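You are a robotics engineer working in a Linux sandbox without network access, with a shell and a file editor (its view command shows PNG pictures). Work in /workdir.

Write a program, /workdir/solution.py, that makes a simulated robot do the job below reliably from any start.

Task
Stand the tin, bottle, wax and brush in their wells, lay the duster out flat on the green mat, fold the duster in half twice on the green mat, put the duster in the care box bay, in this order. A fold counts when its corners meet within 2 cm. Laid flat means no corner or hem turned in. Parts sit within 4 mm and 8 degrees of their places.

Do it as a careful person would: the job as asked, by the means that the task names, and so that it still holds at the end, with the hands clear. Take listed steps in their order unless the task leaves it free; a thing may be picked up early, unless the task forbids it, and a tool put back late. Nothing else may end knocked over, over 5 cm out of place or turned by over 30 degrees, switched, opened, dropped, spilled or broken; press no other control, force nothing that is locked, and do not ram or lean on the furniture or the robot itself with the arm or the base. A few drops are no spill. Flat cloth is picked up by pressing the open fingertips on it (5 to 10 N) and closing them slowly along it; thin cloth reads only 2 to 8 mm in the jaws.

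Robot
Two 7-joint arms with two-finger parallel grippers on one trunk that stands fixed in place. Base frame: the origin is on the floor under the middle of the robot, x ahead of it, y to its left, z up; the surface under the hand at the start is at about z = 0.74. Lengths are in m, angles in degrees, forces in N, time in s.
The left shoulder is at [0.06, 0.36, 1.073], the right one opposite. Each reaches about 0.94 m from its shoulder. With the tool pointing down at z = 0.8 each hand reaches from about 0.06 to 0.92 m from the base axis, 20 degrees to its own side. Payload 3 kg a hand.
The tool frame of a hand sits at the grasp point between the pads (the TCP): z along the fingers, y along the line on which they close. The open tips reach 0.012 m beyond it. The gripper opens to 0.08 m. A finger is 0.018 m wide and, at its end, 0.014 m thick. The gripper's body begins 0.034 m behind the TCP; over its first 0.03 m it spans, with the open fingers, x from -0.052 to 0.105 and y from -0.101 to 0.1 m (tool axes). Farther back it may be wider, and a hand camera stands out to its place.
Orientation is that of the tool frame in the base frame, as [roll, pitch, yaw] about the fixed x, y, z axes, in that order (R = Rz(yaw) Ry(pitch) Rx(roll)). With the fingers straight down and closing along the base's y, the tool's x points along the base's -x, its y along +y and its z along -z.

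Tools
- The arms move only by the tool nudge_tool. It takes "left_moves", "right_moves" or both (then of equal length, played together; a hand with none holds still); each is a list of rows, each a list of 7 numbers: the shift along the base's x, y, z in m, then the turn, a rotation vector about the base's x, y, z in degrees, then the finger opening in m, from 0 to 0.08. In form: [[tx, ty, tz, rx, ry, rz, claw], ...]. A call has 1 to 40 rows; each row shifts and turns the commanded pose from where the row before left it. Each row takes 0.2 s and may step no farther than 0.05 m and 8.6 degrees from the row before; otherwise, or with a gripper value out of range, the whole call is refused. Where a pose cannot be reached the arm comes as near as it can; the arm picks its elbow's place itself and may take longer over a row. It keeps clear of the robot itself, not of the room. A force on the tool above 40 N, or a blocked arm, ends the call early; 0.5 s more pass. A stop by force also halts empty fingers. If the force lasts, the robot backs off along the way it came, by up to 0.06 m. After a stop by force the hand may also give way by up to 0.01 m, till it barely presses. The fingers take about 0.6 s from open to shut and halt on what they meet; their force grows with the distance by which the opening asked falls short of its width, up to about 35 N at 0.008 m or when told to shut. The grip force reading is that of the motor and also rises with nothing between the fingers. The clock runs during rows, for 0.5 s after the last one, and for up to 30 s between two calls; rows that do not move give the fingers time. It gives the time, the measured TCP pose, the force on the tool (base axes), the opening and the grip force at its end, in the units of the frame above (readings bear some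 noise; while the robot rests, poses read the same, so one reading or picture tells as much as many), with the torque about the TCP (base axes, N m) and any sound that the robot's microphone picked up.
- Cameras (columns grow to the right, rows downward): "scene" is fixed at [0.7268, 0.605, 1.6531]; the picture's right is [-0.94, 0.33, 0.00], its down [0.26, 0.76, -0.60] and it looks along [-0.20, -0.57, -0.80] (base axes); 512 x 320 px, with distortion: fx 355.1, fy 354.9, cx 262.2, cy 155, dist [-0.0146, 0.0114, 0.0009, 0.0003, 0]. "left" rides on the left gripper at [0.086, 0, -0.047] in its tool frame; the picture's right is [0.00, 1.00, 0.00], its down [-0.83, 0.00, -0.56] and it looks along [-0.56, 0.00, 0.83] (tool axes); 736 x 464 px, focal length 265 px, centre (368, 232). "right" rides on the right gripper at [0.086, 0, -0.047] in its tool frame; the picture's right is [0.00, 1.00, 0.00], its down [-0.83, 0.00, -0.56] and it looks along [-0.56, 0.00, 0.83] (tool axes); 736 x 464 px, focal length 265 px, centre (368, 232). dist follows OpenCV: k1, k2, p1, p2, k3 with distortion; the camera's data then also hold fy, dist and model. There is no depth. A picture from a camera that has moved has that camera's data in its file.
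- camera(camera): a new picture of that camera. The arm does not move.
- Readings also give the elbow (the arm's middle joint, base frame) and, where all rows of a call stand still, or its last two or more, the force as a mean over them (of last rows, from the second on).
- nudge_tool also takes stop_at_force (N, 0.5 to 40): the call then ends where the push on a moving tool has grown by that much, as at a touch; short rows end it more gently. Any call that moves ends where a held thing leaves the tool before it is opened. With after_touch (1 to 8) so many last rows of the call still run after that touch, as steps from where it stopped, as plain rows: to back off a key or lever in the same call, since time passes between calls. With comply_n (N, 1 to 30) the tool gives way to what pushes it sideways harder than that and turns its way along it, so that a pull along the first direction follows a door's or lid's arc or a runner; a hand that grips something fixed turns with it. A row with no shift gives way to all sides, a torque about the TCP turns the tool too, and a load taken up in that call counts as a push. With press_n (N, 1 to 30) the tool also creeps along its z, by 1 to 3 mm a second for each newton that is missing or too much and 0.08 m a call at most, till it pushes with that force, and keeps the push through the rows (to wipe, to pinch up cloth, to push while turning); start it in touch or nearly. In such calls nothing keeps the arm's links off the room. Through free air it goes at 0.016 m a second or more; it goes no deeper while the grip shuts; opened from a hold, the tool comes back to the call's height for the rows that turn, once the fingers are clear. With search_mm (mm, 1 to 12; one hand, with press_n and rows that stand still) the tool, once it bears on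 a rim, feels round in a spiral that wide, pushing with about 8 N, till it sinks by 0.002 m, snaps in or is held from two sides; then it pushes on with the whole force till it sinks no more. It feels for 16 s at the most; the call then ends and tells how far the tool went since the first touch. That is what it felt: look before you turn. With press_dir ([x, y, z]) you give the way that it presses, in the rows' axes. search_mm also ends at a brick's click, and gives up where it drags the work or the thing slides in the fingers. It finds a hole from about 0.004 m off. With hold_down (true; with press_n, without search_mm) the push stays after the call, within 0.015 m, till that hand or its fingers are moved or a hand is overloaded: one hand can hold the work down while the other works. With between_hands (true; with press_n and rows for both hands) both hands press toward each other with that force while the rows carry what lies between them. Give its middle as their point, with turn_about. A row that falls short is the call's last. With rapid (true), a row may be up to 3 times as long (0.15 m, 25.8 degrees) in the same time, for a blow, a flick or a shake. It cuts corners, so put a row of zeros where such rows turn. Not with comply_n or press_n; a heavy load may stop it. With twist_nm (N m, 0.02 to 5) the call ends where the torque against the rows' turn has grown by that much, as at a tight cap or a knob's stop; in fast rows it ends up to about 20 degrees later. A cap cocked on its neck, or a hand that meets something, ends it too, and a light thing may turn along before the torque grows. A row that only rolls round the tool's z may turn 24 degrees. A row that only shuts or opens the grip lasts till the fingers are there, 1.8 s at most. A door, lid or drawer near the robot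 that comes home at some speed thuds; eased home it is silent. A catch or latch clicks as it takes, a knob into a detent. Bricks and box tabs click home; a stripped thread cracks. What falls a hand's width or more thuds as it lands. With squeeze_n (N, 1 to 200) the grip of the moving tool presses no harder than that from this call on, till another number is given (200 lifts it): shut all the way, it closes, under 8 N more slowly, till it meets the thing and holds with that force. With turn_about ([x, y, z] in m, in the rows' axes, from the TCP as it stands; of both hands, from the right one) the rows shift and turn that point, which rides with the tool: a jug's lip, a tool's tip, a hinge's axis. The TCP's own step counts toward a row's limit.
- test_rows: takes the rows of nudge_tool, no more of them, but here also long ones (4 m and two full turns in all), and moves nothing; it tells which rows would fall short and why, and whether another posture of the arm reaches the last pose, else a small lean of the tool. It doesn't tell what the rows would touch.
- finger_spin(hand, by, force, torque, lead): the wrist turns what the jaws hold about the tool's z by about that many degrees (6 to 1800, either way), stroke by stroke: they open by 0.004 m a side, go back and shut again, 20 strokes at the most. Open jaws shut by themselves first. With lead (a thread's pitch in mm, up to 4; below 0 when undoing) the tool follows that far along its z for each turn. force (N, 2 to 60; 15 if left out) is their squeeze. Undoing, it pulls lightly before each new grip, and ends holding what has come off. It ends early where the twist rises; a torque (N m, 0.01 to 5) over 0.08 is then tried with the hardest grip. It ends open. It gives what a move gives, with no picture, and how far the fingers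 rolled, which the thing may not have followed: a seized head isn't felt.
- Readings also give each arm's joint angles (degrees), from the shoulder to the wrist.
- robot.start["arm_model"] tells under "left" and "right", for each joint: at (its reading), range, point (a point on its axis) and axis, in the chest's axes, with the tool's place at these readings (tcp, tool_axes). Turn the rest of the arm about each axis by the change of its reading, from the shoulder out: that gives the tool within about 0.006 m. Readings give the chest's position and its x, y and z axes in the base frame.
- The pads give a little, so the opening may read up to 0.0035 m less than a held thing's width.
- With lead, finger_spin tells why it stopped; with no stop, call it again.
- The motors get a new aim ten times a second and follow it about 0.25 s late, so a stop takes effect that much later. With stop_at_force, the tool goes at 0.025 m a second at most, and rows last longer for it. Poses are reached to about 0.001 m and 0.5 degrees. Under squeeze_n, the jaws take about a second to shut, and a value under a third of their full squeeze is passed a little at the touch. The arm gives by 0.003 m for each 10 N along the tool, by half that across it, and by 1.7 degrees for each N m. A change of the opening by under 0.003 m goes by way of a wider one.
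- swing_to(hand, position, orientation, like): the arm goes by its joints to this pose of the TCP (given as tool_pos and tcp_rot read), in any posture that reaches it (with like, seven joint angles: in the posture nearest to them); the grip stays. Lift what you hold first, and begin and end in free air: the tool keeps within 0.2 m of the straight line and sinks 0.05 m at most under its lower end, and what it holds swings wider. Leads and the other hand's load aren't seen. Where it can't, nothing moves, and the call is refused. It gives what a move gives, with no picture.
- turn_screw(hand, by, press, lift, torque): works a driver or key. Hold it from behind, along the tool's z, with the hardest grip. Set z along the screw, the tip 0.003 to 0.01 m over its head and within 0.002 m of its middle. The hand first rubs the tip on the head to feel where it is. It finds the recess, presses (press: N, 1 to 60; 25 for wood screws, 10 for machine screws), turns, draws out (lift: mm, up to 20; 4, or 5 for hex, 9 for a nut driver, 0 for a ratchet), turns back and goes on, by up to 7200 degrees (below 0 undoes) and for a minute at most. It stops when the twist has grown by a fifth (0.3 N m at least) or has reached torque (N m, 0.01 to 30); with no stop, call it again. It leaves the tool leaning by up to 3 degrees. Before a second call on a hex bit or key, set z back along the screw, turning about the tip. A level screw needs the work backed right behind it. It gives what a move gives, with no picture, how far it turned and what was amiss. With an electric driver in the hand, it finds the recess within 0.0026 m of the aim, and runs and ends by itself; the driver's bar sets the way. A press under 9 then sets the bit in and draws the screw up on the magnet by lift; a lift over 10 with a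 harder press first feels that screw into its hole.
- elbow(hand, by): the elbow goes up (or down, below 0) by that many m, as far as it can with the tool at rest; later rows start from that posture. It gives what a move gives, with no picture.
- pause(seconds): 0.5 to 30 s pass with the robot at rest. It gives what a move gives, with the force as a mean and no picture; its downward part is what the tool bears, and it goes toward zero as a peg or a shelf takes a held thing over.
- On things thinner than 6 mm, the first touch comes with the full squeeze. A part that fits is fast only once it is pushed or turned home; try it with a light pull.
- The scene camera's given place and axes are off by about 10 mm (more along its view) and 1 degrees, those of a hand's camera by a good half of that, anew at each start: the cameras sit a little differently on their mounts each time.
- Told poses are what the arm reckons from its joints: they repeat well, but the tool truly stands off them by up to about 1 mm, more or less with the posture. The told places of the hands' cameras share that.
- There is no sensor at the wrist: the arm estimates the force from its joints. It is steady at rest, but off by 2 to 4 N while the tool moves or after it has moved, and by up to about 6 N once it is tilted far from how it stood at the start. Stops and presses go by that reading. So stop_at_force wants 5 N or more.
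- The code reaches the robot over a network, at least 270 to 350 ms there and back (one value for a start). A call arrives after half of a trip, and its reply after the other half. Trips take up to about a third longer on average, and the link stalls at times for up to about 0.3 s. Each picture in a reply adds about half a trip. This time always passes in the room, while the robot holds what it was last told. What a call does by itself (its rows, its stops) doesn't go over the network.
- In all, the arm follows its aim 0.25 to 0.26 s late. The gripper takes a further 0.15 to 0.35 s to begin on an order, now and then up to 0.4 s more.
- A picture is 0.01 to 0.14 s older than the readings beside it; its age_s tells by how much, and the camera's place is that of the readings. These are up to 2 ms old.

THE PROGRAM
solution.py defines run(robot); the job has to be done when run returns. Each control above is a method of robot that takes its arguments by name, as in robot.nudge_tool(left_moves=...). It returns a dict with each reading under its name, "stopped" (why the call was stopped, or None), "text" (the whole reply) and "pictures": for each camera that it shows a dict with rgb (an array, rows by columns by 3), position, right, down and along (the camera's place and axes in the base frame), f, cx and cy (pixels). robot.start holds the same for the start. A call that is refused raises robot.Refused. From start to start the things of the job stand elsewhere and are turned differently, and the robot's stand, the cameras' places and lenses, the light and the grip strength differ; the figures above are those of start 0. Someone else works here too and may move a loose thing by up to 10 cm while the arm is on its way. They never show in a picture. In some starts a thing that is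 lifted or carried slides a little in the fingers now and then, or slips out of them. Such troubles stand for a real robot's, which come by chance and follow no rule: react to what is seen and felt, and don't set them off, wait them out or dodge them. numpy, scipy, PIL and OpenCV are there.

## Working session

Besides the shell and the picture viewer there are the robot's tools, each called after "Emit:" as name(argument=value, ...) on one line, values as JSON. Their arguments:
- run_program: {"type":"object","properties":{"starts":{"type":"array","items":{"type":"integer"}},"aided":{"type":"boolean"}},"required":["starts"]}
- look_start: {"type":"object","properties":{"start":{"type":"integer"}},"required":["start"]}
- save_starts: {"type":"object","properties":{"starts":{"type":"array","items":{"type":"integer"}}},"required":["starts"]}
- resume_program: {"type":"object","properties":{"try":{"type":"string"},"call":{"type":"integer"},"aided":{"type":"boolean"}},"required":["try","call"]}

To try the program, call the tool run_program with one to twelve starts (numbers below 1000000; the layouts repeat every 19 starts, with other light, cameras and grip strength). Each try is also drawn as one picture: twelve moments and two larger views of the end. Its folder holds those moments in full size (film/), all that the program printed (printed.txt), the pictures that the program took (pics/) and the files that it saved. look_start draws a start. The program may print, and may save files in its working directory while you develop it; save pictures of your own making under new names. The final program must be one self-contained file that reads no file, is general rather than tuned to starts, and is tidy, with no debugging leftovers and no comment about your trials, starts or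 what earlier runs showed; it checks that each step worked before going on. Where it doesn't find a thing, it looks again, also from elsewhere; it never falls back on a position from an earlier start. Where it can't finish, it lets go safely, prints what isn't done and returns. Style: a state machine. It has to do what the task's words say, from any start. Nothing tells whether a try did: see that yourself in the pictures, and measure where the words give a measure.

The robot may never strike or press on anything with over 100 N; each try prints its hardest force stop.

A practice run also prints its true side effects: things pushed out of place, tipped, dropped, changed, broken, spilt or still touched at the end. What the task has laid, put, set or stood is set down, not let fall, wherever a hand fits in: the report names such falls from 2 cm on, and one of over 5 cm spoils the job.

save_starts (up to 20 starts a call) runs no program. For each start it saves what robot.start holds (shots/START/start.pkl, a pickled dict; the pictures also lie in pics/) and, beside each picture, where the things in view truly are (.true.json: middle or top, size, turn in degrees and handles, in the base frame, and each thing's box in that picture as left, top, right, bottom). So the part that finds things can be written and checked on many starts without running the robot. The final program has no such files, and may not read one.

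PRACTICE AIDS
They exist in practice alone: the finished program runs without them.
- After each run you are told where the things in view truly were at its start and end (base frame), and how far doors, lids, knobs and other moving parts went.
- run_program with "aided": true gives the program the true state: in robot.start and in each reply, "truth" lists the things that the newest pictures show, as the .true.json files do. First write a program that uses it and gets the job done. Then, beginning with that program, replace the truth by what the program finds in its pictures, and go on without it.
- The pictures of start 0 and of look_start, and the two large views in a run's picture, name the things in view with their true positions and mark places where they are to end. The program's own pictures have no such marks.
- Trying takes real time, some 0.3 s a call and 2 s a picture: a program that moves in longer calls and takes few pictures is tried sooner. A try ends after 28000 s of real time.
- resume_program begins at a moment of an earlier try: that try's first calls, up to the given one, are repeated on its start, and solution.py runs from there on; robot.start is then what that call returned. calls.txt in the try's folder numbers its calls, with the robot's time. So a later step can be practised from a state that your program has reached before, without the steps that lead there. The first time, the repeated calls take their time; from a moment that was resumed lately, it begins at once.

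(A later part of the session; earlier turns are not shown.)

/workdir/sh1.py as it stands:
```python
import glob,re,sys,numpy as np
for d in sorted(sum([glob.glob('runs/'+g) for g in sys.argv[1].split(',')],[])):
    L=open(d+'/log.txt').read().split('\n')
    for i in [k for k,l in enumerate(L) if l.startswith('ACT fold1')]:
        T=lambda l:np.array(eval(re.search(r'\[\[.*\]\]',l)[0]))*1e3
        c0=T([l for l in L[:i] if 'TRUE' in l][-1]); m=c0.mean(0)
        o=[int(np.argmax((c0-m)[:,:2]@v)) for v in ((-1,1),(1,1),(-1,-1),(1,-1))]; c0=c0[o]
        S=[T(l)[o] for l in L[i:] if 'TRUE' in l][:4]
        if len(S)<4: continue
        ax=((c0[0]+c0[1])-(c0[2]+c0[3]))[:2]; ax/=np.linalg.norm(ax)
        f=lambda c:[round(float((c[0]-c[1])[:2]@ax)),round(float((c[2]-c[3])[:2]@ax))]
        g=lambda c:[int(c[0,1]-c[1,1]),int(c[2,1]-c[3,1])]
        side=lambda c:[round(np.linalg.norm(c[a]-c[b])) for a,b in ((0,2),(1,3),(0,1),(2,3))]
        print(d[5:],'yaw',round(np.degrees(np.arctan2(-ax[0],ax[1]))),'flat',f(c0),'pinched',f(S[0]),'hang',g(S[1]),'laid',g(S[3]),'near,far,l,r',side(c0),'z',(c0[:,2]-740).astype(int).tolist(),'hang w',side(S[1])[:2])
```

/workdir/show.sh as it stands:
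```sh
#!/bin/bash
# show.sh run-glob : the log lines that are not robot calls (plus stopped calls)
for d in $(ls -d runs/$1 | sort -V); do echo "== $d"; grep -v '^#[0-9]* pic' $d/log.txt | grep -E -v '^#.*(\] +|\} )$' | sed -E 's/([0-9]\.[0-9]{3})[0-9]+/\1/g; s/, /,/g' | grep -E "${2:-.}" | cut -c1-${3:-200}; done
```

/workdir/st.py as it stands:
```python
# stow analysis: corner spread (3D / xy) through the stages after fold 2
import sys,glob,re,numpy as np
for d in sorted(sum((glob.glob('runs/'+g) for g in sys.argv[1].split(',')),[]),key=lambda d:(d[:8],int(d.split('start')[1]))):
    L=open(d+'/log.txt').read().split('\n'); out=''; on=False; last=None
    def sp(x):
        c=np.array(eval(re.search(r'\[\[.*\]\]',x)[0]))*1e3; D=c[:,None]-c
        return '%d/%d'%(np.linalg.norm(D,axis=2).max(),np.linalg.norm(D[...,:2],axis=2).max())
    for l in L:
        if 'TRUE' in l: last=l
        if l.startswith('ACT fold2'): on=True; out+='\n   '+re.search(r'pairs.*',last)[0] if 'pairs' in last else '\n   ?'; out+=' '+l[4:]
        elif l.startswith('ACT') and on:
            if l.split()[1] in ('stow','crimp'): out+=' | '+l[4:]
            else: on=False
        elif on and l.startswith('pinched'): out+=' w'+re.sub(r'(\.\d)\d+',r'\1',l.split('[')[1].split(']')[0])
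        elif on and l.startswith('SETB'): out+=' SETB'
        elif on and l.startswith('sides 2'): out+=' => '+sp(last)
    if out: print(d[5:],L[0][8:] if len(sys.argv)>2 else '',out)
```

Emit:
run_program(starts=[11,30,49,68,87,27,65,46,36,55,34,66], aided=true)

```text
start 11: the program ran to its end; ended at 335 s after 98 calls; force stops 0; side effects: none; picture: runs/051_start11/film.png
truly, at the start (base frame, m): dubbin tin middle [0.524, 0.153, 0.754], turned 169.0 degrees; oil bottle middle [0.675, 0.319, 0.779], turned 73.0 degrees; wax block middle [0.489, 0.269, 0.757], turned 35.0 degrees; horsehair brush middle [0.498, 0.059, 0.757], turned -84.0 degrees; duster middle [0.719, -0.186, 0.758], its own corners [[0.664, -0.093, 0.741], [0.699, -0.185, 0.741], [0.818, -0.221, 0.745], [0.644, -0.239, 0.741]], 24% lying open; green mat top [0.678, -0.18, 0.74], turned -90.0 degrees; care box bay top [0.691, 0.145, 0.746], turned -90.0 degrees; wooden care box middle [0.728, 0.145, 0.753], turned -90.0 degrees; pocket panel middle [0.768, -0.495, 0.759], turned -90.0 degrees; flap panel middle [0.858, -0.495, 0.759], turned -90.0 degrees
truly, at the end (base frame, m): dubbin tin middle [0.524, 0.153, 0.754], turned 169.0 degrees; oil bottle middle [0.675, 0.319, 0.779], turned 73.0 degrees; wax block middle [0.489, 0.269, 0.757], turned 35.0 degrees; horsehair brush middle [0.498, 0.059, 0.757], turned -83.0 degrees; duster middle [0.667, 0.139, 0.751], its own corners [[0.593, 0.078, 0.758], [0.592, 0.074, 0.753], [0.593, 0.069, 0.749], [0.593, 0.072, 0.747]], 25% lying open; green mat top [0.678, -0.18, 0.74], turned -90.0 degrees; care box bay top [0.691, 0.145, 0.746], turned -90.0 degrees; order box right lid wing middle [0.589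, 0.588, 0.741], turned to 0.0 degrees (shut 90.0, open 0.0); order box right back ear middle [0.58, 0.7, 0.741], turned to 0.0 degrees (shut 90.0, open 0.0); order box right side middle [0.58, 0.811, 0.741], turned to 0.0 degrees (shut 90.0, open 0.0); order box lid middle [0.698, 0.591, 0.741], turned to 0.0 degrees (shut 90.0, open 0.0); order box lid flap middle [0.698, 0.488, 0.741], turned to 0.0 degrees (shut 90.0, open 0.0); order box back wall middle [0.698, 0.699, 0.741], turned to -0.0 degrees (shut 90.0, open 0.0)
truly, parts that move: order box right lid wing turns from 90 (shut) to 0 (open) degrees: 0 at the start, 0 to 0 on the way, 0 at the end; order box right back ear turns from 90 (shut) to 0 (open) degrees: 0 at the start, 0 to 0 on the way, 0 at the end; order box right side turns from 90 (shut) to 0 (open) degrees: 0 at the start, 0 to 0 on the way, 0 at the end; order box lid turns from 90 (shut) to 0 (open) degrees: 0 at the start, 0 to 0 on the way, 0 at the end; order box lid flap turns from 90 (shut) to 0 (open) degrees: 0 at the start, 0 to 0 on the way, 0 at the end; order box back wall turns from 90 (shut) to 0 (open) degrees: -0 at the start, -0 to -0 on the way, -0 at the end; order box left lid wing turns from 90 (shut) to 0 (open) degrees: 0 at the start, 0 to 0 on the way, 0 at the end
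The job is done.

start 30: the program ran to its end; ended at 288 s after 88 calls; force stops 0; side effects: none; picture: runs/051_start30/film.png
truly, at the start (base frame, m): dubbin tin middle [0.524, 0.153, 0.754], turned 169.0 degrees; oil bottle middle [0.675, 0.319, 0.779], turned 73.0 degrees; wax block middle [0.489, 0.268, 0.757], turned 35.0 degrees; horsehair brush middle [0.498, 0.059, 0.757], turned -84.0 degrees; duster middle [0.719, -0.186, 0.758], its own corners [[0.664, -0.093, 0.741], [0.699, -0.185, 0.741], [0.818, -0.222, 0.745], [0.643, -0.239, 0.741]], 24% lying open; green mat top [0.678, -0.18, 0.74], turned -90.0 degrees; care box bay top [0.691, 0.145, 0.746], turned -90.0 degrees; wooden care box middle [0.728, 0.145, 0.753], turned -90.0 degrees; order box lid flap middle [0.698, 0.487, 0.741], turned to 0.0 degrees (shut 90.0, open 0.0); pocket panel middle [0.768, -0.495, 0.759], turned -90.0 degrees
truly, at the end (base frame, m): dubbin tin middle [0.524, 0.153, 0.754], turned 169.0 degrees; oil bottle middle [0.675, 0.319, 0.779], turned 73.0 degrees; wax block middle [0.489, 0.268, 0.757], turned 35.0 degrees; horsehair brush middle [0.498, 0.059, 0.757], turned -84.0 degrees; duster middle [0.677, 0.135, 0.752], its own corners [[0.609, 0.06, 0.755], [0.609, 0.072, 0.762], [0.604, 0.068, 0.747], [0.604, 0.071, 0.749]], 25% lying open; green mat top [0.678, -0.18, 0.74], turned -90.0 degrees; care box bay top [0.691, 0.145, 0.746], turned -90.0 degrees; order box right lid wing middle [0.589, 0.588, 0.741], turned to 0.0 degrees (shut 90.0, open 0.0); order box right back ear middle [0.58, 0.7, 0.741], turned to 0.0 degrees (shut 90.0, open 0.0); order box right side middle [0.58, 0.811, 0.741], turned to 0.0 degrees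 (shut 90.0, open 0.0); order box lid middle [0.698, 0.591, 0.741], turned to 0.0 degrees (shut 90.0, open 0.0); order box lid flap middle [0.698, 0.487, 0.741], turned to 0.0 degrees (shut 90.0, open 0.0); order box back wall middle [0.698, 0.699, 0.741], turned to -0.0 degrees (shut 90.0, open 0.0)
truly, parts that move: order box lid flap turns from 90 (shut) to 0 (open) degrees: 0 at the start, 0 to 0 on the way, 0 at the end; order box right lid wing turns from 90 (shut) to 0 (open) degrees: 0 at the start, 0 to 0 on the way, 0 at the end; order box lid turns from 90 (shut) to 0 (open) degrees: 0 at the start, 0 to 0 on the way, 0 at the end; order box back wall turns from 90 (shut) to 0 (open) degrees: -0 at the start, -0 to -0 on the way, -0 at the end; order box right back ear turns from 90 (shut) to 0 (open) degrees: 0 at the start, 0 to 0 on the way, 0 at the end; order box right side turns from 90 (shut) to 0 (open) degrees: 0 at the start, 0 to 0 on the way, 0 at the end
The job is done.

start 49: the program ran to its end; ended at 309 s after 95 calls; force stops 0; side effects: none; picture: runs/051_start49/film.png
truly, at the start (base frame, m): dubbin tin middle [0.524, 0.153, 0.754], turned 169.0 degrees; oil bottle middle [0.675, 0.319, 0.779], turned 73.0 degrees; wax block middle [0.489, 0.268, 0.757], turned 35.0 degrees; horsehair brush middle [0.498, 0.059, 0.757], turned -84.0 degrees; duster middle [0.719, -0.186, 0.758], its own corners [[0.664, -0.093, 0.741], [0.699, -0.185, 0.741], [0.818, -0.222, 0.745], [0.643, -0.239, 0.741]], 24% lying open; green mat top [0.678, -0.18, 0.74], turned -90.0 degrees; care box bay top [0.691, 0.145, 0.746], turned -90.0 degrees; wooden care box middle [0.728, 0.145, 0.753], turned -90.0 degrees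; order box lid flap middle [0.698, 0.487, 0.741], turned to 0.0 degrees (shut 90.0, open 0.0); pocket panel middle [0.768, -0.495, 0.759], turned -90.0 degrees
truly, at the end (base frame, m): dubbin tin middle [0.524, 0.153, 0.754], turned 169.0 degrees; oil bottle middle [0.675, 0.319, 0.779], turned 73.0 degrees; wax block middle [0.489, 0.268, 0.757], turned 35.0 degrees; horsehair brush middle [0.498, 0.06, 0.757], turned -81.0 degrees; duster middle [0.683, 0.135, 0.753], its own corners [[0.613, 0.074, 0.76], [0.615, 0.065, 0.75], [0.615, 0.058, 0.749], [0.615, 0.059, 0.747]], 25% lying open; green mat top [0.678, -0.18, 0.74], turned -90.0 degrees; care box bay top [0.691, 0.145, 0.746], turned -90.0 degrees; order box right lid wing middle [0.589, 0.588, 0.741], turned to 0.0 degrees (shut 90.0, open 0.0); order box right back ear middle [0.58, 0.7, 0.741], turned to 0.0 degrees (shut 90.0, open 0.0); order box right side middle [0.58, 0.811, 0.741], turned to 0.0 degrees (shut 90.0, open 0.0); order box lid middle [0.698, 0.591, 0.741], turned to 0.0 degrees (shut 90.0, open 0.0); order box lid flap middle [0.698, 0.487, 0.741], turned to 0.0 degrees (shut 90.0, open 0.0); order box back wall middle [0.698, 0.699, 0.741], turned to -0.0 degrees (shut 90.0, open 0.0)
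truly, parts that move: order box lid flap turns from 90 (shut) to 0 (open) degrees: 0 at the start, 0 to 0 on the way, 0 at the end; order box right lid wing turns from 90 (shut) to 0 (open) degrees: 0 at the start, 0 to 0 on the way, 0 at the end; order box right back ear turns from 90 (shut) to 0 (open) degrees: 0 at the start, 0 to 0 on the way, 0 at the end; order box right side turns from 90 (shut) to 0 (open) degrees: 0 at the start, 0 to 0 on the way, 0 at the end; order box lid turns from 90 (shut) to 0 (open) degrees: 0 at the start, 0 to 0 on the way, 0 at the end; order box back wall turns from 90 (shut) to 0 (open) degrees: -0 at the start, -0 to -0 on the way, -0 at the end; order box left lid wing turns from 90 (shut) to 0 (open) degrees: 0 at the start, 0 to 0 on the way, 0 at the end
The job is done.

start 68: the program ran to its end; ended at 301 s after 94 calls; force stops 0; side effects: none; picture: runs/051_start68/film.png
truly, at the start (base frame, m): dubbin tin middle [0.524, 0.153, 0.754], turned 169.0 degrees; oil bottle middle [0.675, 0.319, 0.779], turned 73.0 degrees; wax block middle [0.489, 0.269, 0.757], turned 35.0 degrees; horsehair brush middle [0.498, 0.059, 0.757], turned -84.0 degrees; duster middle [0.719, -0.186, 0.758], its own corners [[0.664, -0.093, 0.741], [0.699, -0.185, 0.741], [0.818, -0.221, 0.745], [0.644, -0.239, 0.741]], 24% lying open; green mat top [0.678, -0.18, 0.74], turned -90.0 degrees; care box bay top [0.691, 0.145, 0.746], turned -90.0 degrees; wooden care box middle [0.728, 0.145, 0.753], turned -90.0 degrees; pocket panel middle [0.768, -0.495, 0.759], turned -90.0 degrees; flap panel middle [0.858, -0.495, 0.759], turned -90.0 degrees
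truly, at the end (base frame, m): dubbin tin middle [0.524, 0.153, 0.754], turned 169.0 degrees; oil bottle middle [0.675, 0.319, 0.779], turned 73.0 degrees; wax block middle [0.489, 0.269, 0.757], turned 35.0 degrees; horsehair brush middle [0.498, 0.059, 0.757], turned -82.0 degrees; duster middle [0.668, 0.141, 0.751], its own corners [[0.594, 0.084, 0.768], [0.592, 0.085, 0.764], [0.592, 0.073, 0.748], [0.592, 0.077, 0.747]], 25% lying open; green mat top [0.678, -0.18, 0.74], turned -90.0 degrees; care box bay top [0.691, 0.145, 0.746], turned -90.0 degrees; wooden care box middle [0.728, 0.145, 0.753], turned -90.0 degrees
truly, parts that move: order box right lid wing turns from 90 (shut) to 0 (open) degrees: 0 at the start, 0 to 0 on the way, 0 at the end; order box right back ear turns from 90 (shut) to 0 (open) degrees: 0 at the start, 0 to 0 on the way, 0 at the end; order box right side turns from 90 (shut) to 0 (open) degrees: 0 at the start, 0 to 0 on the way, 0 at the end; order box lid turns from 90 (shut) to 0 (open) degrees: 0 at the start, 0 to 0 on the way, 0 at the end; order box lid flap turns from 90 (shut) to 0 (open) degrees: 0 at the start, 0 to 0 on the way, 0 at the end; order box back wall turns from 90 (shut) to 0 (open) degrees: -0 at the start, -0 to -0 on the way, -0 at the end

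start 87: the program ran to its end; ended at 312 s after 97 calls; force stops 0; side effects: none; picture: runs/051_start87/film.png
truly, at the start (base frame, m): dubbin tin middle [0.524, 0.153, 0.754], turned 169.0 degrees; oil bottle middle [0.675, 0.319, 0.779], turned 73.0 degrees; wax block middle [0.489, 0.268, 0.757], turned 35.0 degrees; horsehair brush middle [0.498, 0.059, 0.757], turned -84.0 degrees; duster middle [0.719, -0.186, 0.758], its own corners [[0.664, -0.093, 0.741], [0.699, -0.185, 0.741], [0.818, -0.222, 0.745], [0.643, -0.239, 0.741]], 24% lying open; green mat top [0.678, -0.18, 0.74], turned -90.0 degrees; care box bay top [0.691, 0.145, 0.746], turned -90.0 degrees; wooden care box middle [0.728, 0.145, 0.753], turned -90.0 degrees; pocket panel middle [0.768, -0.495, 0.759], turned -90.0 degrees; order box lid flap middle [0.698, 0.487, 0.741], turned to 0.0 degrees (shut 90.0, open 0.0); flap panel middle [0.858, -0.495, 0.759], turned -90.0 degrees
truly, at the end (base frame, m): dubbin tin middle [0.524, 0.153, 0.754], turned 169.0 degrees; oil bottle middle [0.675, 0.319, 0.779], turned 73.0 degrees; wax block middle [0.489, 0.268, 0.757], turned 35.0 degrees; horsehair brush middle [0.498, 0.061, 0.757], turned -80.0 degrees; duster middle [0.675, 0.132, 0.753], its own corners [[0.601, 0.076, 0.759], [0.601, 0.064, 0.753], [0.602, 0.061, 0.748], [0.601, 0.066, 0.747]], 24% lying open; green mat top [0.678, -0.18, 0.74], turned -90.0 degrees; care box bay top [0.691, 0.145, 0.746], turned -90.0 degrees; order box right lid wing middle [0.589, 0.588, 0.741], turned to 0.0 degrees (shut 90.0, open 0.0); order box right back ear middle [0.58, 0.7, 0.741], turned to 0.0 degrees (shut 90.0, open 0.0); order box right side middle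 [0.58, 0.811, 0.741], turned to 0.0 degrees (shut 90.0, open 0.0); order box lid middle [0.698, 0.591, 0.741], turned to 0.0 degrees (shut 90.0, open 0.0); order box lid flap middle [0.698, 0.487, 0.741], turned to 0.0 degrees (shut 90.0, open 0.0); order box back wall middle [0.698, 0.699, 0.741], turned to -0.0 degrees (shut 90.0, open 0.0)
truly, parts that move: order box lid flap turns from 90 (shut) to 0 (open) degrees: 0 at the start, 0 to 0 on the way, 0 at the end; order box right lid wing turns from 90 (shut) to 0 (open) degrees: 0 at the start, 0 to 0 on the way, 0 at the end; order box right back ear turns from 90 (shut) to 0 (open) degrees: 0 at the start, 0 to 0 on the way, 0 at the end; order box right side turns from 90 (shut) to 0 (open) degrees: 0 at the start, 0 to 0 on the way, 0 at the end; order box lid turns from 90 (shut) to 0 (open) degrees: 0 at the start, 0 to 0 on the way, 0 at the end; order box back wall turns from 90 (shut) to 0 (open) degrees: -0 at the start, -0 to -0 on the way, -0 at the end
The job is done.

start 27: the program ran to its end; ended at 346 s after 114 calls; force stops 0; side effects: none; picture: runs/051_start27/film.png
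truly, at the start (base frame, m): dubbin tin middle [0.371, 0.16, 0.754], turned -75.0 degrees; oil bottle middle [0.418, 0.233, 0.779], turned -56.0 degrees; wax block middle [0.428, 0.323, 0.757], turned 18.0 degrees; horsehair brush middle [0.427, 0.025, 0.757], turned 47.0 degrees; duster middle [0.543, -0.191, 0.764], its own corners [[0.525, -0.079, 0.741], [0.509, -0.202, 0.741], [0.632, -0.244, 0.743], [0.49, -0.17, 0.755]], 17% lying open; green mat top [0.578, -0.18, 0.74], turned -90.0 degrees; care box bay top [0.591, 0.145, 0.746], turned -90.0 degrees; wooden care box middle [0.628, 0.145, 0.753], turned -90.0 degrees; order box lid flap middle [0.598, 0.487, 0.741], turned to 0.0 degrees (shut 90.0, open 0.0); pocket panel middle [0.668, -0.495, 0.759], turned -90.0 degrees
truly, at the end (base frame, m): dubbin tin middle [0.371, 0.16, 0.754], turned -75.0 degrees; oil bottle middle [0.418, 0.233, 0.779], turned -56.0 degrees; wax block middle [0.428, 0.323, 0.757], turned 18.0 degrees; horsehair brush middle [0.418, 0.079, 0.757], turned 114.0 degrees; duster middle [0.576, 0.134, 0.755], its own corners [[0.504, 0.064, 0.758], [0.5, 0.065, 0.747], [0.506, 0.075, 0.759], [0.506, 0.072, 0.758]], 24% lying open; green mat top [0.578, -0.18, 0.74], turned -90.0 degrees; care box bay top [0.591, 0.145, 0.746], turned -90.0 degrees; order box right lid wing middle [0.489, 0.588, 0.741], turned to 0.0 degrees (shut 90.0, open 0.0); order box right back ear middle [0.48, 0.7, 0.741], turned to 0.0 degrees (shut 90.0, open 0.0); order box lid middle [0.598, 0.591, 0.741], turned to 0.0 degrees (shut 90.0, open 0.0); order box lid flap middle [0.598, 0.487, 0.741], turned to 0.0 degrees (shut 90.0, open 0.0); order box back wall middle [0.598, 0.699, 0.741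], turned to -0.0 degrees (shut 90.0, open 0.0); order box right side middle [0.48, 0.811, 0.741], turned to 0.0 degrees (shut 90.0, open 0.0); pocket panel middle [0.668, -0.495, 0.759], turned -90.0 degrees; order box middle [0.598, 0.811, 0.741], turned 180.0 degrees; order box left lid wing middle [0.707, 0.588, 0.741], turned to 0.0 degrees (shut 90.0, open 0.0)
truly, parts that move: order box lid flap turns from 90 (shut) to 0 (open) degrees: 0 at the start, 0 to 0 on the way, 0 at the end; order box right lid wing turns from 90 (shut) to 0 (open) degrees: 0 at the start, 0 to 0 on the way, 0 at the end; order box right back ear turns from 90 (shut) to 0 (open) degrees: 0 at the start, 0 to 0 on the way, 0 at the end; order box lid turns from 90 (shut) to 0 (open) degrees: 0 at the start, 0 to 0 on the way, 0 at the end; order box back wall turns from 90 (shut) to 0 (open) degrees: -0 at the start, -0 to -0 on the way, -0 at the end; order box right side turns from 90 (shut) to 0 (open) degrees: 0 at the start, 0 to 0 on the way, 0 at the end; order box left lid wing turns from 90 (shut) to 0 (open) degrees: 0 at the start, 0 to 0 on the way, 0 at the end; order box left back ear turns from 90 (shut) to 0 (open) degrees: 0 at the start, 0 to 0 on the way, 0 at the end
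Setback: the fingers did not take up the cloth
The job is done.

start 65: the program ran to its end; ended at 319 s after 103 calls; force stops 0; side effects: none; picture: runs/051_start65/film.png
truly, at the start (base frame, m): dubbin tin middle [0.371, 0.16, 0.754], turned -75.0 degrees; oil bottle middle [0.418, 0.233, 0.779], turned -56.0 degrees; wax block middle [0.428, 0.323, 0.757], turned 18.0 degrees; horsehair brush middle [0.427, 0.025, 0.757], turned 47.0 degrees; duster middle [0.543, -0.191, 0.764], its own corners [[0.525, -0.079, 0.741], [0.509, -0.202, 0.741], [0.632, -0.244, 0.743], [0.49, -0.17, 0.755]], 17% lying open; care box bay top [0.591, 0.145, 0.746], turned -90.0 degrees; wooden care box middle [0.628, 0.145, 0.753], turned -90.0 degrees; pocket panel middle [0.668, -0.495, 0.759], turned -90.0 degrees; order box lid flap middle [0.598, 0.487, 0.741], turned to 0.0 degrees (shut 90.0, open 0.0); flap panel middle [0.758, -0.495, 0.759], turned -90.0 degrees; ring tab middle [0.863, -0.417, 0.759], turned -90.0 degrees; panel rest middle [0.773, -0.495, 0.748], turned -90.0 degrees; cat badge middle [0.86, -0.495, 0.759], turned -90.0 degrees; order box lid middle [0.598, 0.591, 0.741], turned to 0.0 degrees (shut 90.0, open 0.0)
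truly, at the end (base frame, m): dubbin tin middle [0.371, 0.16, 0.754], turned -75.0 degrees; oil bottle middle [0.418, 0.233, 0.779], turned -56.0 degrees; wax block middle [0.428, 0.323, 0.757], turned 18.0 degrees; horsehair brush middle [0.425, 0.077, 0.757], turned 112.0 degrees; duster middle [0.578, 0.123, 0.755], its own corners [[0.522, 0.039, 0.756], [0.518, 0.042, 0.749], [0.526, 0.064, 0.768], [0.523, 0.047, 0.754]], 24% lying open; green mat top [0.578, -0.18, 0.74], turned -90.0 degrees; care box bay top [0.591, 0.145, 0.746], turned -90.0 degrees; order box right lid wing middle [0.489, 0.588, 0.741], turned to 0.0 degrees (shut 90.0, open 0.0); order box right back ear middle [0.48, 0.7, 0.741], turned to 0.0 degrees (shut 90.0, open 0.0); order box lid middle [0.598, 0.591, 0.741], turned to 0.0 degrees (shut 90.0, open 0.0); order box lid flap middle [0.598, 0.487, 0.741], turned to 0.0 degrees (shut 90.0, open 0.0); order box back wall middle [0.598, 0.699, 0.741], turned to -0.0 degrees (shut 90.0, open 0.0); order box right side middle [0.48, 0.811, 0.741], turned to 0.0 degrees (shut 90.0, open 0.0); pocket panel middle [0.668, -0.495, 0.759], turned -90.0 degrees; order box middle [0.598, 0.811, 0.741], turned 180.0 degrees; order box left lid wing middle [0.707, 0.588, 0.741], turned to 0.0 degrees (shut 90.0, open 0.0)
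truly, parts that move: order box lid flap turns from 90 (shut) to 0 (open) degrees: 0 at the start, 0 to 0 on the way, 0 at the end; order box lid turns from 90 (shut) to 0 (open) degrees: 0 at the start, 0 to 0 on the way, 0 at the end; order box right lid wing turns from 90 (shut) to 0 (open) degrees: 0 at the start, 0 to 0 on the way, 0 at the end; order box right back ear turns from 90 (shut) to 0 (open) degrees: 0 at the start, 0 to 0 on the way, 0 at the end; order box back wall turns from 90 (shut) to 0 (open) degrees: -0 at the start, -0 to -0 on the way, -0 at the end; order box right side turns from 90 (shut) to 0 (open) degrees: 0 at the start, 0 to 0 on the way, 0 at the end; order box left lid wing turns from 90 (shut) to 0 (open) degrees: 0 at the start, 0 to 0 on the way, 0 at the end; order box left back ear turns from 90 (shut) to 0 (open) degrees: 0 at the start, 0 to 0 on the way, 0 at the end
Setback: the fingers did not take up the cloth
The job is done.

start 46: the program ran to its end; ended at 433 s after 131 calls; force stops 0; side effects: none; picture: runs/051_start46/film.png
truly, at the start (base frame, m): dubbin tin middle [0.371, 0.16, 0.754], turned -75.0 degrees; oil bottle middle [0.418, 0.233, 0.779], turned -56.0 degrees; wax block middle [0.428, 0.323, 0.757], turned 18.0 degrees; horsehair brush middle [0.427, 0.025, 0.757], turned 47.0 degrees; duster middle [0.543, -0.191, 0.764], its own corners [[0.525, -0.079, 0.741], [0.509, -0.202, 0.741], [0.632, -0.244, 0.743], [0.49, -0.17, 0.755]], 17% lying open; green mat top [0.578, -0.18, 0.74], turned -90.0 degrees; care box bay top [0.591, 0.145, 0.746], turned -90.0 degrees; wooden care box middle [0.628, 0.145, 0.753], turned -90.0 degrees; pocket panel middle [0.668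, -0.495, 0.759], turned -90.0 degrees; order box lid flap middle [0.598, 0.487, 0.741], turned to 0.0 degrees (shut 90.0, open 0.0); flap panel middle [0.758, -0.495, 0.759], turned -90.0 degrees; ring tab middle [0.863, -0.417, 0.759], turned -90.0 degrees; panel rest middle [0.773, -0.495, 0.748], turned -90.0 degrees; order box right lid wing middle [0.489, 0.588, 0.741], turned to 0.0 degrees (shut 90.0, open 0.0); order box lid middle [0.598, 0.591, 0.741], turned to 0.0 degrees (shut 90.0, open 0.0); cat badge middle [0.86, -0.495, 0.759], turned -90.0 degrees
truly, at the end (base frame, m): dubbin tin middle [0.371, 0.16, 0.754], turned -75.0 degrees; oil bottle middle [0.418, 0.233, 0.779], turned -56.0 degrees; wax block middle [0.428, 0.323, 0.757], turned 18.0 degrees; horsehair brush middle [0.427, 0.068, 0.757], turned 101.0 degrees; duster middle [0.583, 0.131, 0.755], its own corners [[0.516, 0.047, 0.75], [0.517, 0.055, 0.751], [0.532, 0.056, 0.765], [0.569, 0.119, 0.756]], 26% lying open; green mat top [0.578, -0.18, 0.74], turned -90.0 degrees; care box bay top [0.591, 0.145, 0.746], turned -90.0 degrees; order box right lid wing middle [0.489, 0.588, 0.741], turned to 0.0 degrees (shut 90.0, open 0.0); order box right back ear middle [0.48, 0.7, 0.741], turned to 0.0 degrees (shut 90.0, open 0.0); order box lid middle [0.598, 0.591, 0.741], turned to 0.0 degrees (shut 90.0, open 0.0); order box lid flap middle [0.598, 0.487, 0.741], turned to 0.0 degrees (shut 90.0, open 0.0); order box back wall middle [0.598, 0.699, 0.741], turned to -0.0 degrees (shut 90.0, open 0.0); order box right side middle [0.48, 0.811, 0.741], turned to 0.0 degrees (shut 90.0, open 0.0); pocket panel middle [0.668, -0.495, 0.759], turned -90.0 degrees; order box middle [0.598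, 0.811, 0.741], turned 180.0 degrees; order box left lid wing middle [0.707, 0.588, 0.741], turned to 0.0 degrees (shut 90.0, open 0.0)
truly, parts that move: order box lid flap turns from 90 (shut) to 0 (open) degrees: 0 at the start, 0 to 0 on the way, 0 at the end; order box right lid wing turns from 90 (shut) to 0 (open) degrees: 0 at the start, 0 to 0 on the way, 0 at the end; order box lid turns from 90 (shut) to 0 (open) degrees: 0 at the start, 0 to 0 on the way, 0 at the end; order box right back ear turns from 90 (shut) to 0 (open) degrees: 0 at the start, 0 to 0 on the way, 0 at the end; order box back wall turns from 90 (shut) to 0 (open) degrees: -0 at the start, -0 to -0 on the way, -0 at the end; order box right side turns from 90 (shut) to 0 (open) degrees: 0 at the start, 0 to 0 on the way, 0 at the end; order box left lid wing turns from 90 (shut) to 0 (open) degrees: 0 at the start, 0 to 0 on the way, 0 at the end; order box left back ear turns from 90 (shut) to 0 (open) degrees: 0 at the start, 0 to 0 on the way, 0 at the end
Setback: the fingers did not take up the cloth
Setback: the fingers did not take up the cloth
The job is done.

start 36: the program ran to its end; ended at 269 s after 77 calls; force stops 0; side effects: none; picture: runs/051_start36/film.png
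truly, at the start (base frame, m): dubbin tin middle [0.528, 0.32, 0.754], turned 103.0 degrees; oil bottle middle [0.617, 0.354, 0.779], turned 83.0 degrees; wax block middle [0.529, 0.245, 0.757], turned 122.0 degrees; horsehair brush middle [0.485, 0.165, 0.757], turned -151.0 degrees; duster middle [0.687, -0.172, 0.762], its own corners [[0.655, -0.062, 0.746], [0.669, -0.184, 0.741], [0.786, -0.202, 0.747], [0.617, -0.143, 0.741]], 19% lying open; green mat top [0.678, -0.13, 0.74], turned -90.0 degrees; care box bay top [0.691, 0.195, 0.746], turned -90.0 degrees; wooden care box middle [0.728, 0.195, 0.753], turned -90.0 degrees; order box lid flap middle [0.698, 0.537, 0.741], turned to 0.0 degrees (shut 90.0, open 0.0)
truly, at the end (base frame, m): dubbin tin middle [0.528, 0.32, 0.754], turned 103.0 degrees; oil bottle middle [0.617, 0.354, 0.779], turned 83.0 degrees; wax block middle [0.529, 0.245, 0.757], turned 122.0 degrees; horsehair brush middle [0.485, 0.165, 0.757], turned -151.0 degrees; duster middle [0.631, -0.088, 0.742], its own corners [[0.496, 0.071, 0.742], [0.478, -0.222, 0.746], [0.767, -0.241, 0.741], [0.776, 0.045, 0.755]], 97% lying open; green mat top [0.678, -0.13, 0.74], turned -90.0 degrees; care box bay top [0.691, 0.195, 0.746], turned -90.0 degrees; order box right lid wing middle [0.589, 0.638, 0.741], turned to 0.0 degrees (shut 90.0, open 0.0); order box right back ear middle [0.58, 0.75, 0.741], turned to 0.0 degrees (shut 90.0, open 0.0); order box lid flap middle [0.698, 0.537, 0.741], turned to 0.0 degrees (shut 90.0, open 0.0); order box lid middle [0.698, 0.641, 0.741], turned to 0.0 degrees (shut 90.0, open 0.0); order box right side middle [0.58, 0.861, 0.741], turned to 0.0 degrees (shut 90.0, open 0.0); order box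 back wall middle [0.698, 0.749, 0.741], turned to -0.0 degrees (shut 90.0, open 0.0)
truly, parts that move: order box lid flap turns from 90 (shut) to 0 (open) degrees: 0 at the start, 0 to 0 on the way, 0 at the end; order box right lid wing turns from 90 (shut) to 0 (open) degrees: 0 at the start, 0 to 0 on the way, 0 at the end; order box right back ear turns from 90 (shut) to 0 (open) degrees: 0 at the start, 0 to 0 on the way, 0 at the end; order box lid turns from 90 (shut) to 0 (open) degrees: 0 at the start, 0 to 0 on the way, 0 at the end; order box right side turns from 90 (shut) to 0 (open) degrees: 0 at the start, 0 to 0 on the way, 0 at the end; order box back wall turns from 90 (shut) to 0 (open) degrees: -0 at the start, -0 to -0 on the way, -0 at the end

start 55: the program ran to its end; ended at 297 s after 89 calls; force stops 0; side effects: none; picture: runs/051_start55/film.png
truly, at the start (base frame, m): dubbin tin middle [0.528, 0.32, 0.754], turned 103.0 degrees; oil bottle middle [0.616, 0.354, 0.779], turned 83.0 degrees; wax block middle [0.529, 0.246, 0.757], turned 122.0 degrees; horsehair brush middle [0.485, 0.165, 0.757], turned -151.0 degrees; duster middle [0.687, -0.172, 0.762], its own corners [[0.655, -0.062, 0.746], [0.669, -0.183, 0.741], [0.787, -0.202, 0.747], [0.617, -0.143, 0.741]], 19% lying open; green mat top [0.678, -0.13, 0.74], turned -90.0 degrees; care box bay top [0.691, 0.195, 0.746], turned -90.0 degrees; wooden care box middle [0.728, 0.195, 0.753], turned -90.0 degrees; pocket panel middle [0.768, -0.445, 0.759], turned -90.0 degrees; order box lid flap middle [0.698, 0.538, 0.741], turned to 0.0 degrees (shut 90.0, open 0.0)
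truly, at the end (base frame, m): dubbin tin middle [0.528, 0.32, 0.754], turned 103.0 degrees; oil bottle middle [0.616, 0.354, 0.779], turned 83.0 degrees; wax block middle [0.529, 0.246, 0.757], turned 122.0 degrees; horsehair brush middle [0.485, 0.165, 0.757], turned -151.0 degrees; duster middle [0.685, -0.104, 0.747], its own corners [[0.716, -0.259, 0.785], [0.597, -0.127, 0.767], [0.724, -0.027, 0.742], [0.596, -0.085, 0.744]], 44% lying open; green mat top [0.678, -0.13, 0.74], turned -90.0 degrees; care box bay top [0.691, 0.195, 0.746], turned -90.0 degrees
truly, parts that move: order box lid flap turns from 90 (shut) to 0 (open) degrees: 0 at the start, 0 to 0 on the way, 0 at the end; order box right lid wing turns from 90 (shut) to 0 (open) degrees: 0 at the start, 0 to 0 on the way, 0 at the end; order box right back ear turns from 90 (shut) to 0 (open) degrees: 0 at the start, 0 to 0 on the way, 0 at the end; order box lid turns from 90 (shut) to 0 (open) degrees: 0 at the start, 0 to 0 on the way, 0 at the end; order box right side turns from 90 (shut) to 0 (open) degrees: 0 at the start, 0 to 0 on the way, 0 at the end; order box back wall turns from 90 (shut) to 0 (open) degrees: -0 at the start, -0 to -0 on the way, -0 at the end
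Setback: the fingers did not take up the cloth

start 34: the program ran to its end; ended at 263 s after 78 calls; force stops 0; side effects: none; picture: runs/051_start34/film.png
truly, at the start (base frame, m): dubbin tin middle [0.496, 0.192, 0.754], turned 23.0 degrees; oil bottle middle [0.675, 0.307, 0.779], turned -80.0 degrees; wax block middle [0.533, 0.022, 0.757], turned -173.0 degrees; horsehair brush middle [0.49, 0.097, 0.757], turned 180.0 degrees; duster middle [0.653, -0.2, 0.759], its own corners [[0.592, -0.102, 0.741], [0.637, -0.202, 0.741], [0.78, -0.248, 0.754], [0.589, -0.199, 0.741]], 25% lying open; green mat top [0.678, -0.18, 0.74], turned -90.0 degrees; care box bay top [0.691, 0.145, 0.746], turned -90.0 degrees; wooden care box middle [0.728, 0.145, 0.753], turned -90.0 degrees
truly, at the end (base frame, m): dubbin tin middle [0.496, 0.192, 0.754], turned 23.0 degrees; oil bottle middle [0.675, 0.307, 0.779], turned -80.0 degrees; wax block middle [0.533, 0.022, 0.757], turned -173.0 degrees; horsehair brush middle [0.49, 0.097, 0.757], turned 180.0 degrees; duster middle [0.645, -0.145, 0.748], its own corners [[0.736, -0.248, 0.762], [0.773, -0.061, 0.772], [0.548, -0.184, 0.742], [0.518, -0.273, 0.744]], 54% lying open; green mat top [0.678, -0.18, 0.74], turned -90.0 degrees; care box bay top [0.691, 0.145, 0.746], turned -90.0 degrees
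truly, parts that move: order box right lid wing turns from 90 (shut) to 0 (open) degrees: 0 at the start, 0 to 0 on the way, 0 at the end; order box right back ear turns from 90 (shut) to 0 (open) degrees: 0 at the start, 0 to 0 on the way, 0 at the end; order box right side turns from 90 (shut) to 0 (open) degrees: 0 at the start, 0 to 0 on the way, 0 at the end; order box lid turns from 90 (shut) to 0 (open) degrees: 0 at the start, 0 to 0 on the way, 0 at the end; order box lid flap turns from 90 (shut) to 0 (open) degrees: 0 at the start, 0 to 0 on the way, 0 at the end; order box back wall turns from 90 (shut) to 0 (open) degrees: -0 at the start, -0 to -0 on the way, -0 at the end
Setback: the fingers did not take up the cloth

start 66: the program ran to its end; ended at 284 s after 86 calls; force stops 0; side effects: none; picture: runs/051_start66/film.png
truly, at the start (base frame, m): dubbin tin middle [0.49, 0.147, 0.754], turned -65.0 degrees; oil bottle middle [0.472, 0.238, 0.779], turned -149.0 degrees; wax block middle [0.578, 0.203, 0.757], turned 14.0 degrees; horsehair brush middle [0.536, -0.051, 0.757], turned -78.0 degrees; duster middle [0.676, -0.336, 0.756], its own corners [[0.683, -0.201, 0.745], [0.684, -0.308, 0.741], [0.772, -0.44, 0.741], [0.565, -0.34, 0.741]], 33% lying open; green mat top [0.678, -0.28, 0.74], turned -90.0 degrees; care box bay top [0.691, 0.045, 0.746], turned -90.0 degrees; wooden care box middle [0.728, 0.045, 0.753], turned -90.0 degrees; order box lid flap middle [0.698, 0.387, 0.741], turned to 0.0 degrees (shut 90.0, open 0.0); order box right lid wing middle [0.589, 0.488, 0.741], turned to 0.0 degrees (shut 90.0, open 0.0); order box lid middle [0.698, 0.491, 0.741], turned to 0.0 degrees (shut 90.0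, open 0.0)
truly, at the end (base frame, m): dubbin tin middle [0.49, 0.147, 0.754], turned -65.0 degrees; oil bottle middle [0.472, 0.238, 0.779], turned -149.0 degrees; wax block middle [0.578, 0.203, 0.757], turned 14.0 degrees; horsehair brush middle [0.536, -0.051, 0.757], turned -78.0 degrees; duster middle [0.601, -0.261, 0.743], its own corners [[0.753, -0.134, 0.745], [0.471, -0.131, 0.754], [0.449, -0.401, 0.741], [0.743, -0.4, 0.75]], 91% lying open; green mat top [0.678, -0.28, 0.74], turned -90.0 degrees; care box bay top [0.691, 0.045, 0.746], turned -90.0 degrees; order box right back ear middle [0.58, 0.6, 0.741], turned to 0.0 degrees (shut 90.0, open 0.0); order box right lid wing middle [0.589, 0.488, 0.741], turned to 0.0 degrees (shut 90.0, open 0.0); order box right side middle [0.58, 0.711, 0.741], turned to 0.0 degrees (shut 90.0, open 0.0); order box back wall middle [0.698, 0.599, 0.741], turned to -0.0 degrees (shut 90.0, open 0.0); order box right front ear middle [0.58, 0.823, 0.741], turned to -0.0 degrees (shut 90.0, open 0.0); order box lid middle [0.698, 0.491, 0.741], turned to 0.0 degrees (shut 90.0, open 0.0); order box middle [0.698, 0.711, 0.741], turned 180.0 degrees
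truly, parts that move: order box lid flap turns from 90 (shut) to 0 (open) degrees: 0 at the start, 0 to 0 on the way, 0 at the end; order box right lid wing turns from 90 (shut) to 0 (open) degrees: 0 at the start, 0 to 0 on the way, 0 at the end; order box lid turns from 90 (shut) to 0 (open) degrees: 0 at the start, 0 to 0 on the way, 0 at the end; order box right back ear turns from 90 (shut) to 0 (open) degrees: 0 at the start, 0 to 0 on the way, 0 at the end; order box right side turns from 90 (shut) to 0 (open) degrees: 0 at the start, 0 to 0 on the way, 0 at the end; order box back wall turns from 90 (shut) to 0 (open) degrees: -0 at the start, -0 to -0 on the way, -0 at the end; order box right front ear turns from 90 (shut) to 0 (open) degrees: -0 at the start, -0 to -0 on the way, -0 at the end
```

```bash
cd /workdir; python3 st.py '051_*'; python3 sh1.py '051_*'; ./show.sh '051_*' 'ACT|SETB|skew|stretch|rubbed|sides [012] \[-?[0-9]\.|sides 2' 150 | sed -E 's/(\.[0-9])[0-9]+/\1/g; s/ACT (tip|hem|drag).*/ACT \1/' | tr '\n' ';' | sed 's/==/\n==/g'
```

```text
051_start11  
   pairs [4. 8.] fold2 w6.1 => 19/11 | stow w6.2 => 12/9
051_start27  
   pairs [ 8. 18.] fold2 w6.5 => 23/14 | stow w6.8 => 16/11
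051_start30  
   pairs [4. 7.] fold2 w3.3 => 21/17 | stow w4.2 => 16/12
051_start46  
   ? fold2 w2.3 SETB
   pairs [11. 53.] fold2 w3.0 => 83/82 | stow w3.7 => 89/89
051_start49  
   pairs [5. 9.] fold2 w11.9 => 24/15 | stow w4.4 => 19/16
051_start65  
   pairs [15. 15.] fold2 w3.4 => 25/20 | stow w5.3 => 30/25
051_start68  
   pairs [ 6. 13.] fold2 w3.1 => 27/15 | stow w3.7 => 22/12
051_start87  
   pairs [7. 8.] fold2 w6.1 => 22/16 | stow w6.5 => 18/15
051_start11 yaw 0 flat [-2, -3] pinched [-4, -4] hang [-4, -1] laid [-6, -4] near,far,l,r [292, 291, 291, 293] z [2, 7, 1, 7] hang w [289, 292]
051_start27 yaw 2 flat [-3, 9] pinched [-1, 8] hang [-2, 8] laid [-7, 8] near,far,l,r [279, 290, 291, 288] z [2, 10, 15, 3] hang w [276, 286]
051_start30 yaw -4 flat [-1, -4] pinched [-1, -3] hang [5, 6] laid [1, 4] near,far,l,r [293, 291, 292, 289] z [7, 6, 1, 13] hang w [289, 291]
051_start46 yaw -2 flat [14, -3] pinched [17, 5] hang [21, 11] laid [53, 11] near,far,l,r [293, 276, 291, 291] z [1, 22, 1, 13] hang w [293, 282]
051_start49 yaw 0 flat [-1, -7] pinched [-4, -5] hang [-4, -6] laid [-7, -5] near,far,l,r [294, 289, 289, 292] z [4, 13, 1, 10] hang w [294, 292]
051_start65 yaw 2 flat [-3, 5] pinched [-3, 4] hang [-15, 5] laid [-11, 4] near,far,l,r [280, 289, 276, 294] z [9, 16, 14, 8] hang w [270, 290]
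051_start68 yaw 0 flat [3, -4] pinched [3, -3] hang [1, -8] laid [-7, -6] near,far,l,r [294, 287, 282, 294] z [5, 18, 1, 9] hang w [294, 285]
051_start87 yaw -4 flat [2, -10] pinched [2, -9] hang [3, -10] laid [-2, -8] near,far,l,r [295, 283, 289, 292] z [3, 11, 2, 11] hang w [294, 282]

== runs/051_start11;VARIANT {'skip': 1,'layings': 9,'setbacks': 5,'cycles': 1,'real': 850,'once': 1,'skew': 0.0};ACT tip;ACT hem;sides 0 [-5.4,-6.1,-15.1,-1.0] 0.9 corner gaps [5,4,-1,1];ACT hem;sides 0 [-3.3,-1.8,-5.9,-1.4] 0.9 corner gaps [4,3,2,3];skew 3.1;ACT fold1;sides 1 [2.2,-0.4,-3.1,-0.4] 0.9 corner gaps [5,4,2,-1];ACT fold2;sides 2 [5.6,4.6,2.1,0.9] 1.0 corner gaps [3,3,5,3];ACT stow;sides 2 [1.3,1.1,-7.8,-5.0] 0.9 corner gaps [4,4,2,1];
== runs/051_start27;VARIANT {'skip': 1,'layings': 9,'setbacks': 5,'cycles': 1,'real': 850,'once': 1,'skew': 0.0};ACT tip;SETBACK the fingers did not take up the cloth;ACT drag;sides 0 [5.0,-154.2,48.4,-135.0] 0.3 corner gaps [33,80,15,23];ACT tip;ACT hem;sides 0 [-9.0,-10.6,-8.4,-2.8] 0.9 corner gaps [4,6,8,3];skew 7.1;ACT square;stretch 0.0 7.1 8.0;rubbed [[1.5,-2.7,9.7],[-2.9,1.3,9.4]] None;sides 0 [-7.0,-5.1,-3.1,-2.1] 0.9 corner gaps [5,5,7,1];skew -2.4;ACT fold1;sides 1 [-5.7,-0.9,-0.1,-0.4] 0.9 corner gaps [4,3,4,0];ACT fold2;sides 2 [4.5,1.0,-0.1,0.6] 1.0 corner gaps [3,5,3,2];ACT stow;sides 2 [1.5,-1.0,-18.4,-5.0] 0.9 corner gaps [3,6,7,0];
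== runs/051_start30;VARIANT {'skip': 1,'layings': 9,'setbacks': 5,'cycles': 1,'real': 850,'once': 1,'skew': 0.0};ACT tip;sides 0 [5.3,-130.2,-26.2,-29.1] 0.6 corner gaps [6,10,39,-4];ACT hem;sides 0 [-9.7,-3.2,-5.9,-3.2] 0.9 corner gaps [3,3,4,-1];skew -10.8;ACT square;stretch 0.0 -10.8 8.0;rubbed [[-3.3,-4.7,9.8],[2.2,1.5,8.9]] None;sides 0 [-3.9,-1.3,-1.8,-2.4] 0.9 corner gaps [2,4,2,1];skew 0.9;ACT fold1;sides 1 [-1.5,0.7,-2.9,-0.1] 0.9 corner gaps [3,5,1,0];ACT fold2;sides 2 [-11.0,-0.7,4.0,2.6] 0.9 corner gaps [3,0,5,2];ACT stow;sides 2 [3.5,3.7,-13.5,-9.8] 0.9 corner gaps [4,6,2,-6];
== runs/051_start34;VARIANT {'skip': 1,'layings': 9,'setbacks': 5,'cycles': 1,'real': 850,'once': 1,'skew': 0.0};ACT tip;SETBACK the fingers did not take up the cloth;ACT tip;ACT tip;ACT tip;
== runs/051_start36;VARIANT {'skip': 1,'layings': 9,'setbacks': 5,'cycles': 1,'real': 850,'once': 1,'skew': 0.0};ACT tip;ACT hem;ACT tip;ACT tip;sides 0 [-0.4,-1.3,-18.2,-8.5] 0.9 corner gaps [6,3,4,0];
== runs/051_start46;VARIANT {'skip': 1,'layings': 9,'setbacks': 5,'cycles': 1,'real': 850,'once': 1,'skew': 0.0};ACT tip;SETBACK the fingers did not take up the cloth;ACT drag;ACT tip;sides 0 [-6.2,-9.2,-18.3,-104.2] 0.7 corner gaps [2,12,0,21];ACT hem;ACT hem;sides 0 [-2.4,-4.4,-9.5,-7.8] 0.9 corner gaps [3,3,-1,2];skew -0.7;ACT fold1;sides 1 [7.2,1.1,-2.7,-9.3] 0.9 corner gaps [9,7,-1,3];ACT fold2;SETBACK the fingers did not take up the cloth;ACT fold2;sides 2 [2.1,-2.0,-1.8,2.0] 1.0 corner gaps [3,4,0,3];ACT stow;sides 2 [16.9,-3.2,-16.3,10.4] 1.0 corner gaps [5,8,3,10];
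== runs/051_start49;VARIANT {'skip': 1,'layings': 9,'setbacks': 5,'cycles': 1,'real': 850,'once': 1,'skew': 0.0};ACT tip;ACT hem;sides 0 [-6.9,-51.7,-14.0,-49.6] 0.8 corner gaps [1,8,13,1];ACT hem;sides 0 [-4.2,-0.5,-8.2,-5.3] 0.9 corner gaps [3,4,1,-1];skew 1.0;ACT fold1;sides 1 [-0.7,-0.7,-4.8,-1.3] 0.9 corner gaps [5,4,1,-1];ACT fold2;sides 2 [4.2,3.8,0.2,0.1] 1.0 corner gaps [4,3,3,2];ACT stow;sides 2 [1.9,4.3,-14.3,-10.5] 0.9 corner gaps [6,9,3,-3];
== runs/051_start55;VARIANT {'skip': 1,'layings': 9,'setbacks': 5,'cycles': 1,'real': 850,'once': 1,'skew': 0.0};ACT tip;ACT hem;SETBACK the fingers did not take up the cloth;ACT tip;ACT hem;ACT tip;
== runs/051_start65;VARIANT {'skip': 1,'layings': 9,'setbacks': 5,'cycles': 1,'real': 850,'once': 1,'skew': 0.0};ACT tip;SETBACK the fingers did not take up the cloth;ACT drag;ACT tip;ACT tip;skew 3.8;ACT fold1;sides 1 [-1.7,-1.1,-4.5,-2.4] 0.9 corner gaps [5,2,4,-1];ACT fold2;sides 2 [7.5,-0.5,-2.2,0.9] 1.0 corner gaps [5,3,2,2];ACT stow;sides 2 [9.8,-7.7,-14.3,-10.7] 0.9 corner gaps [6,6,3,-1];
== runs/051_start66;VARIANT {'skip': 1,'layings': 9,'setbacks': 5,'cycles': 1,'real': 850,'once': 1,'skew': 0.0};ACT drag;ACT tip;ACT tip;ACT hem;ACT hem;
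== runs/051_start68;VARIANT {'skip': 1,'layings': 9,'setbacks': 5,'cycles': 1,'real': 850,'once': 1,'skew': 0.0};ACT tip;sides 0 [-1.4,-165.2,6.9,-28.7] 0.5 corner gaps [3,10,13,3];ACT hem;sides 0 [-3.7,-35.9,-18.8,-51.6] 0.8 corner gaps [10,4,-1,-2];ACT hem;sides 0 [-3.1,-0.9,-7.9,-4.2] 0.9 corner gaps [3,3,1,3];skew 3.2;ACT fold1;sides 1 [1.7,-0.5,-3.4,-0.4] 0.9 corner gaps [4,4,2,-1];ACT fold2;sides 2 [0.9,2.5,0.2,1.6] 1.0 corner gaps [3,4,4,3];ACT stow;sides 2 [1.3,-0.4,-9.4,-2.3] 0.9 corner gaps [3,6,1,0];ACT unfold;
== runs/051_start87;VARIANT {'skip': 1,'layings': 9,'setbacks': 5,'cycles': 1,'real': 850,'once': 1,'skew': 0.0};ACT tip;ACT tip;sides 0 [-8.2,-54.2,-7.7,-43.6] 0.8 corner gaps [5,4,12,1];ACT hem;sides 0 [-6.3,-1.5,-11.5,-8.0] 0.9 corner gaps [1,3,2,-1];skew 2.6;ACT fold1;sides 1 [1.4,-0.7,-9.2,-1.3] 0.9 corner gaps [4,4,0,0];ACT fold2;sides 2 [4.4,1.6,1.5,0.5] 1.0 corner gaps [4,0,6,3];ACT stow;sides 2 [4.0,-2.4,-18.2,-7.4] 0.9 corner gaps [5,7,0,-3];
```

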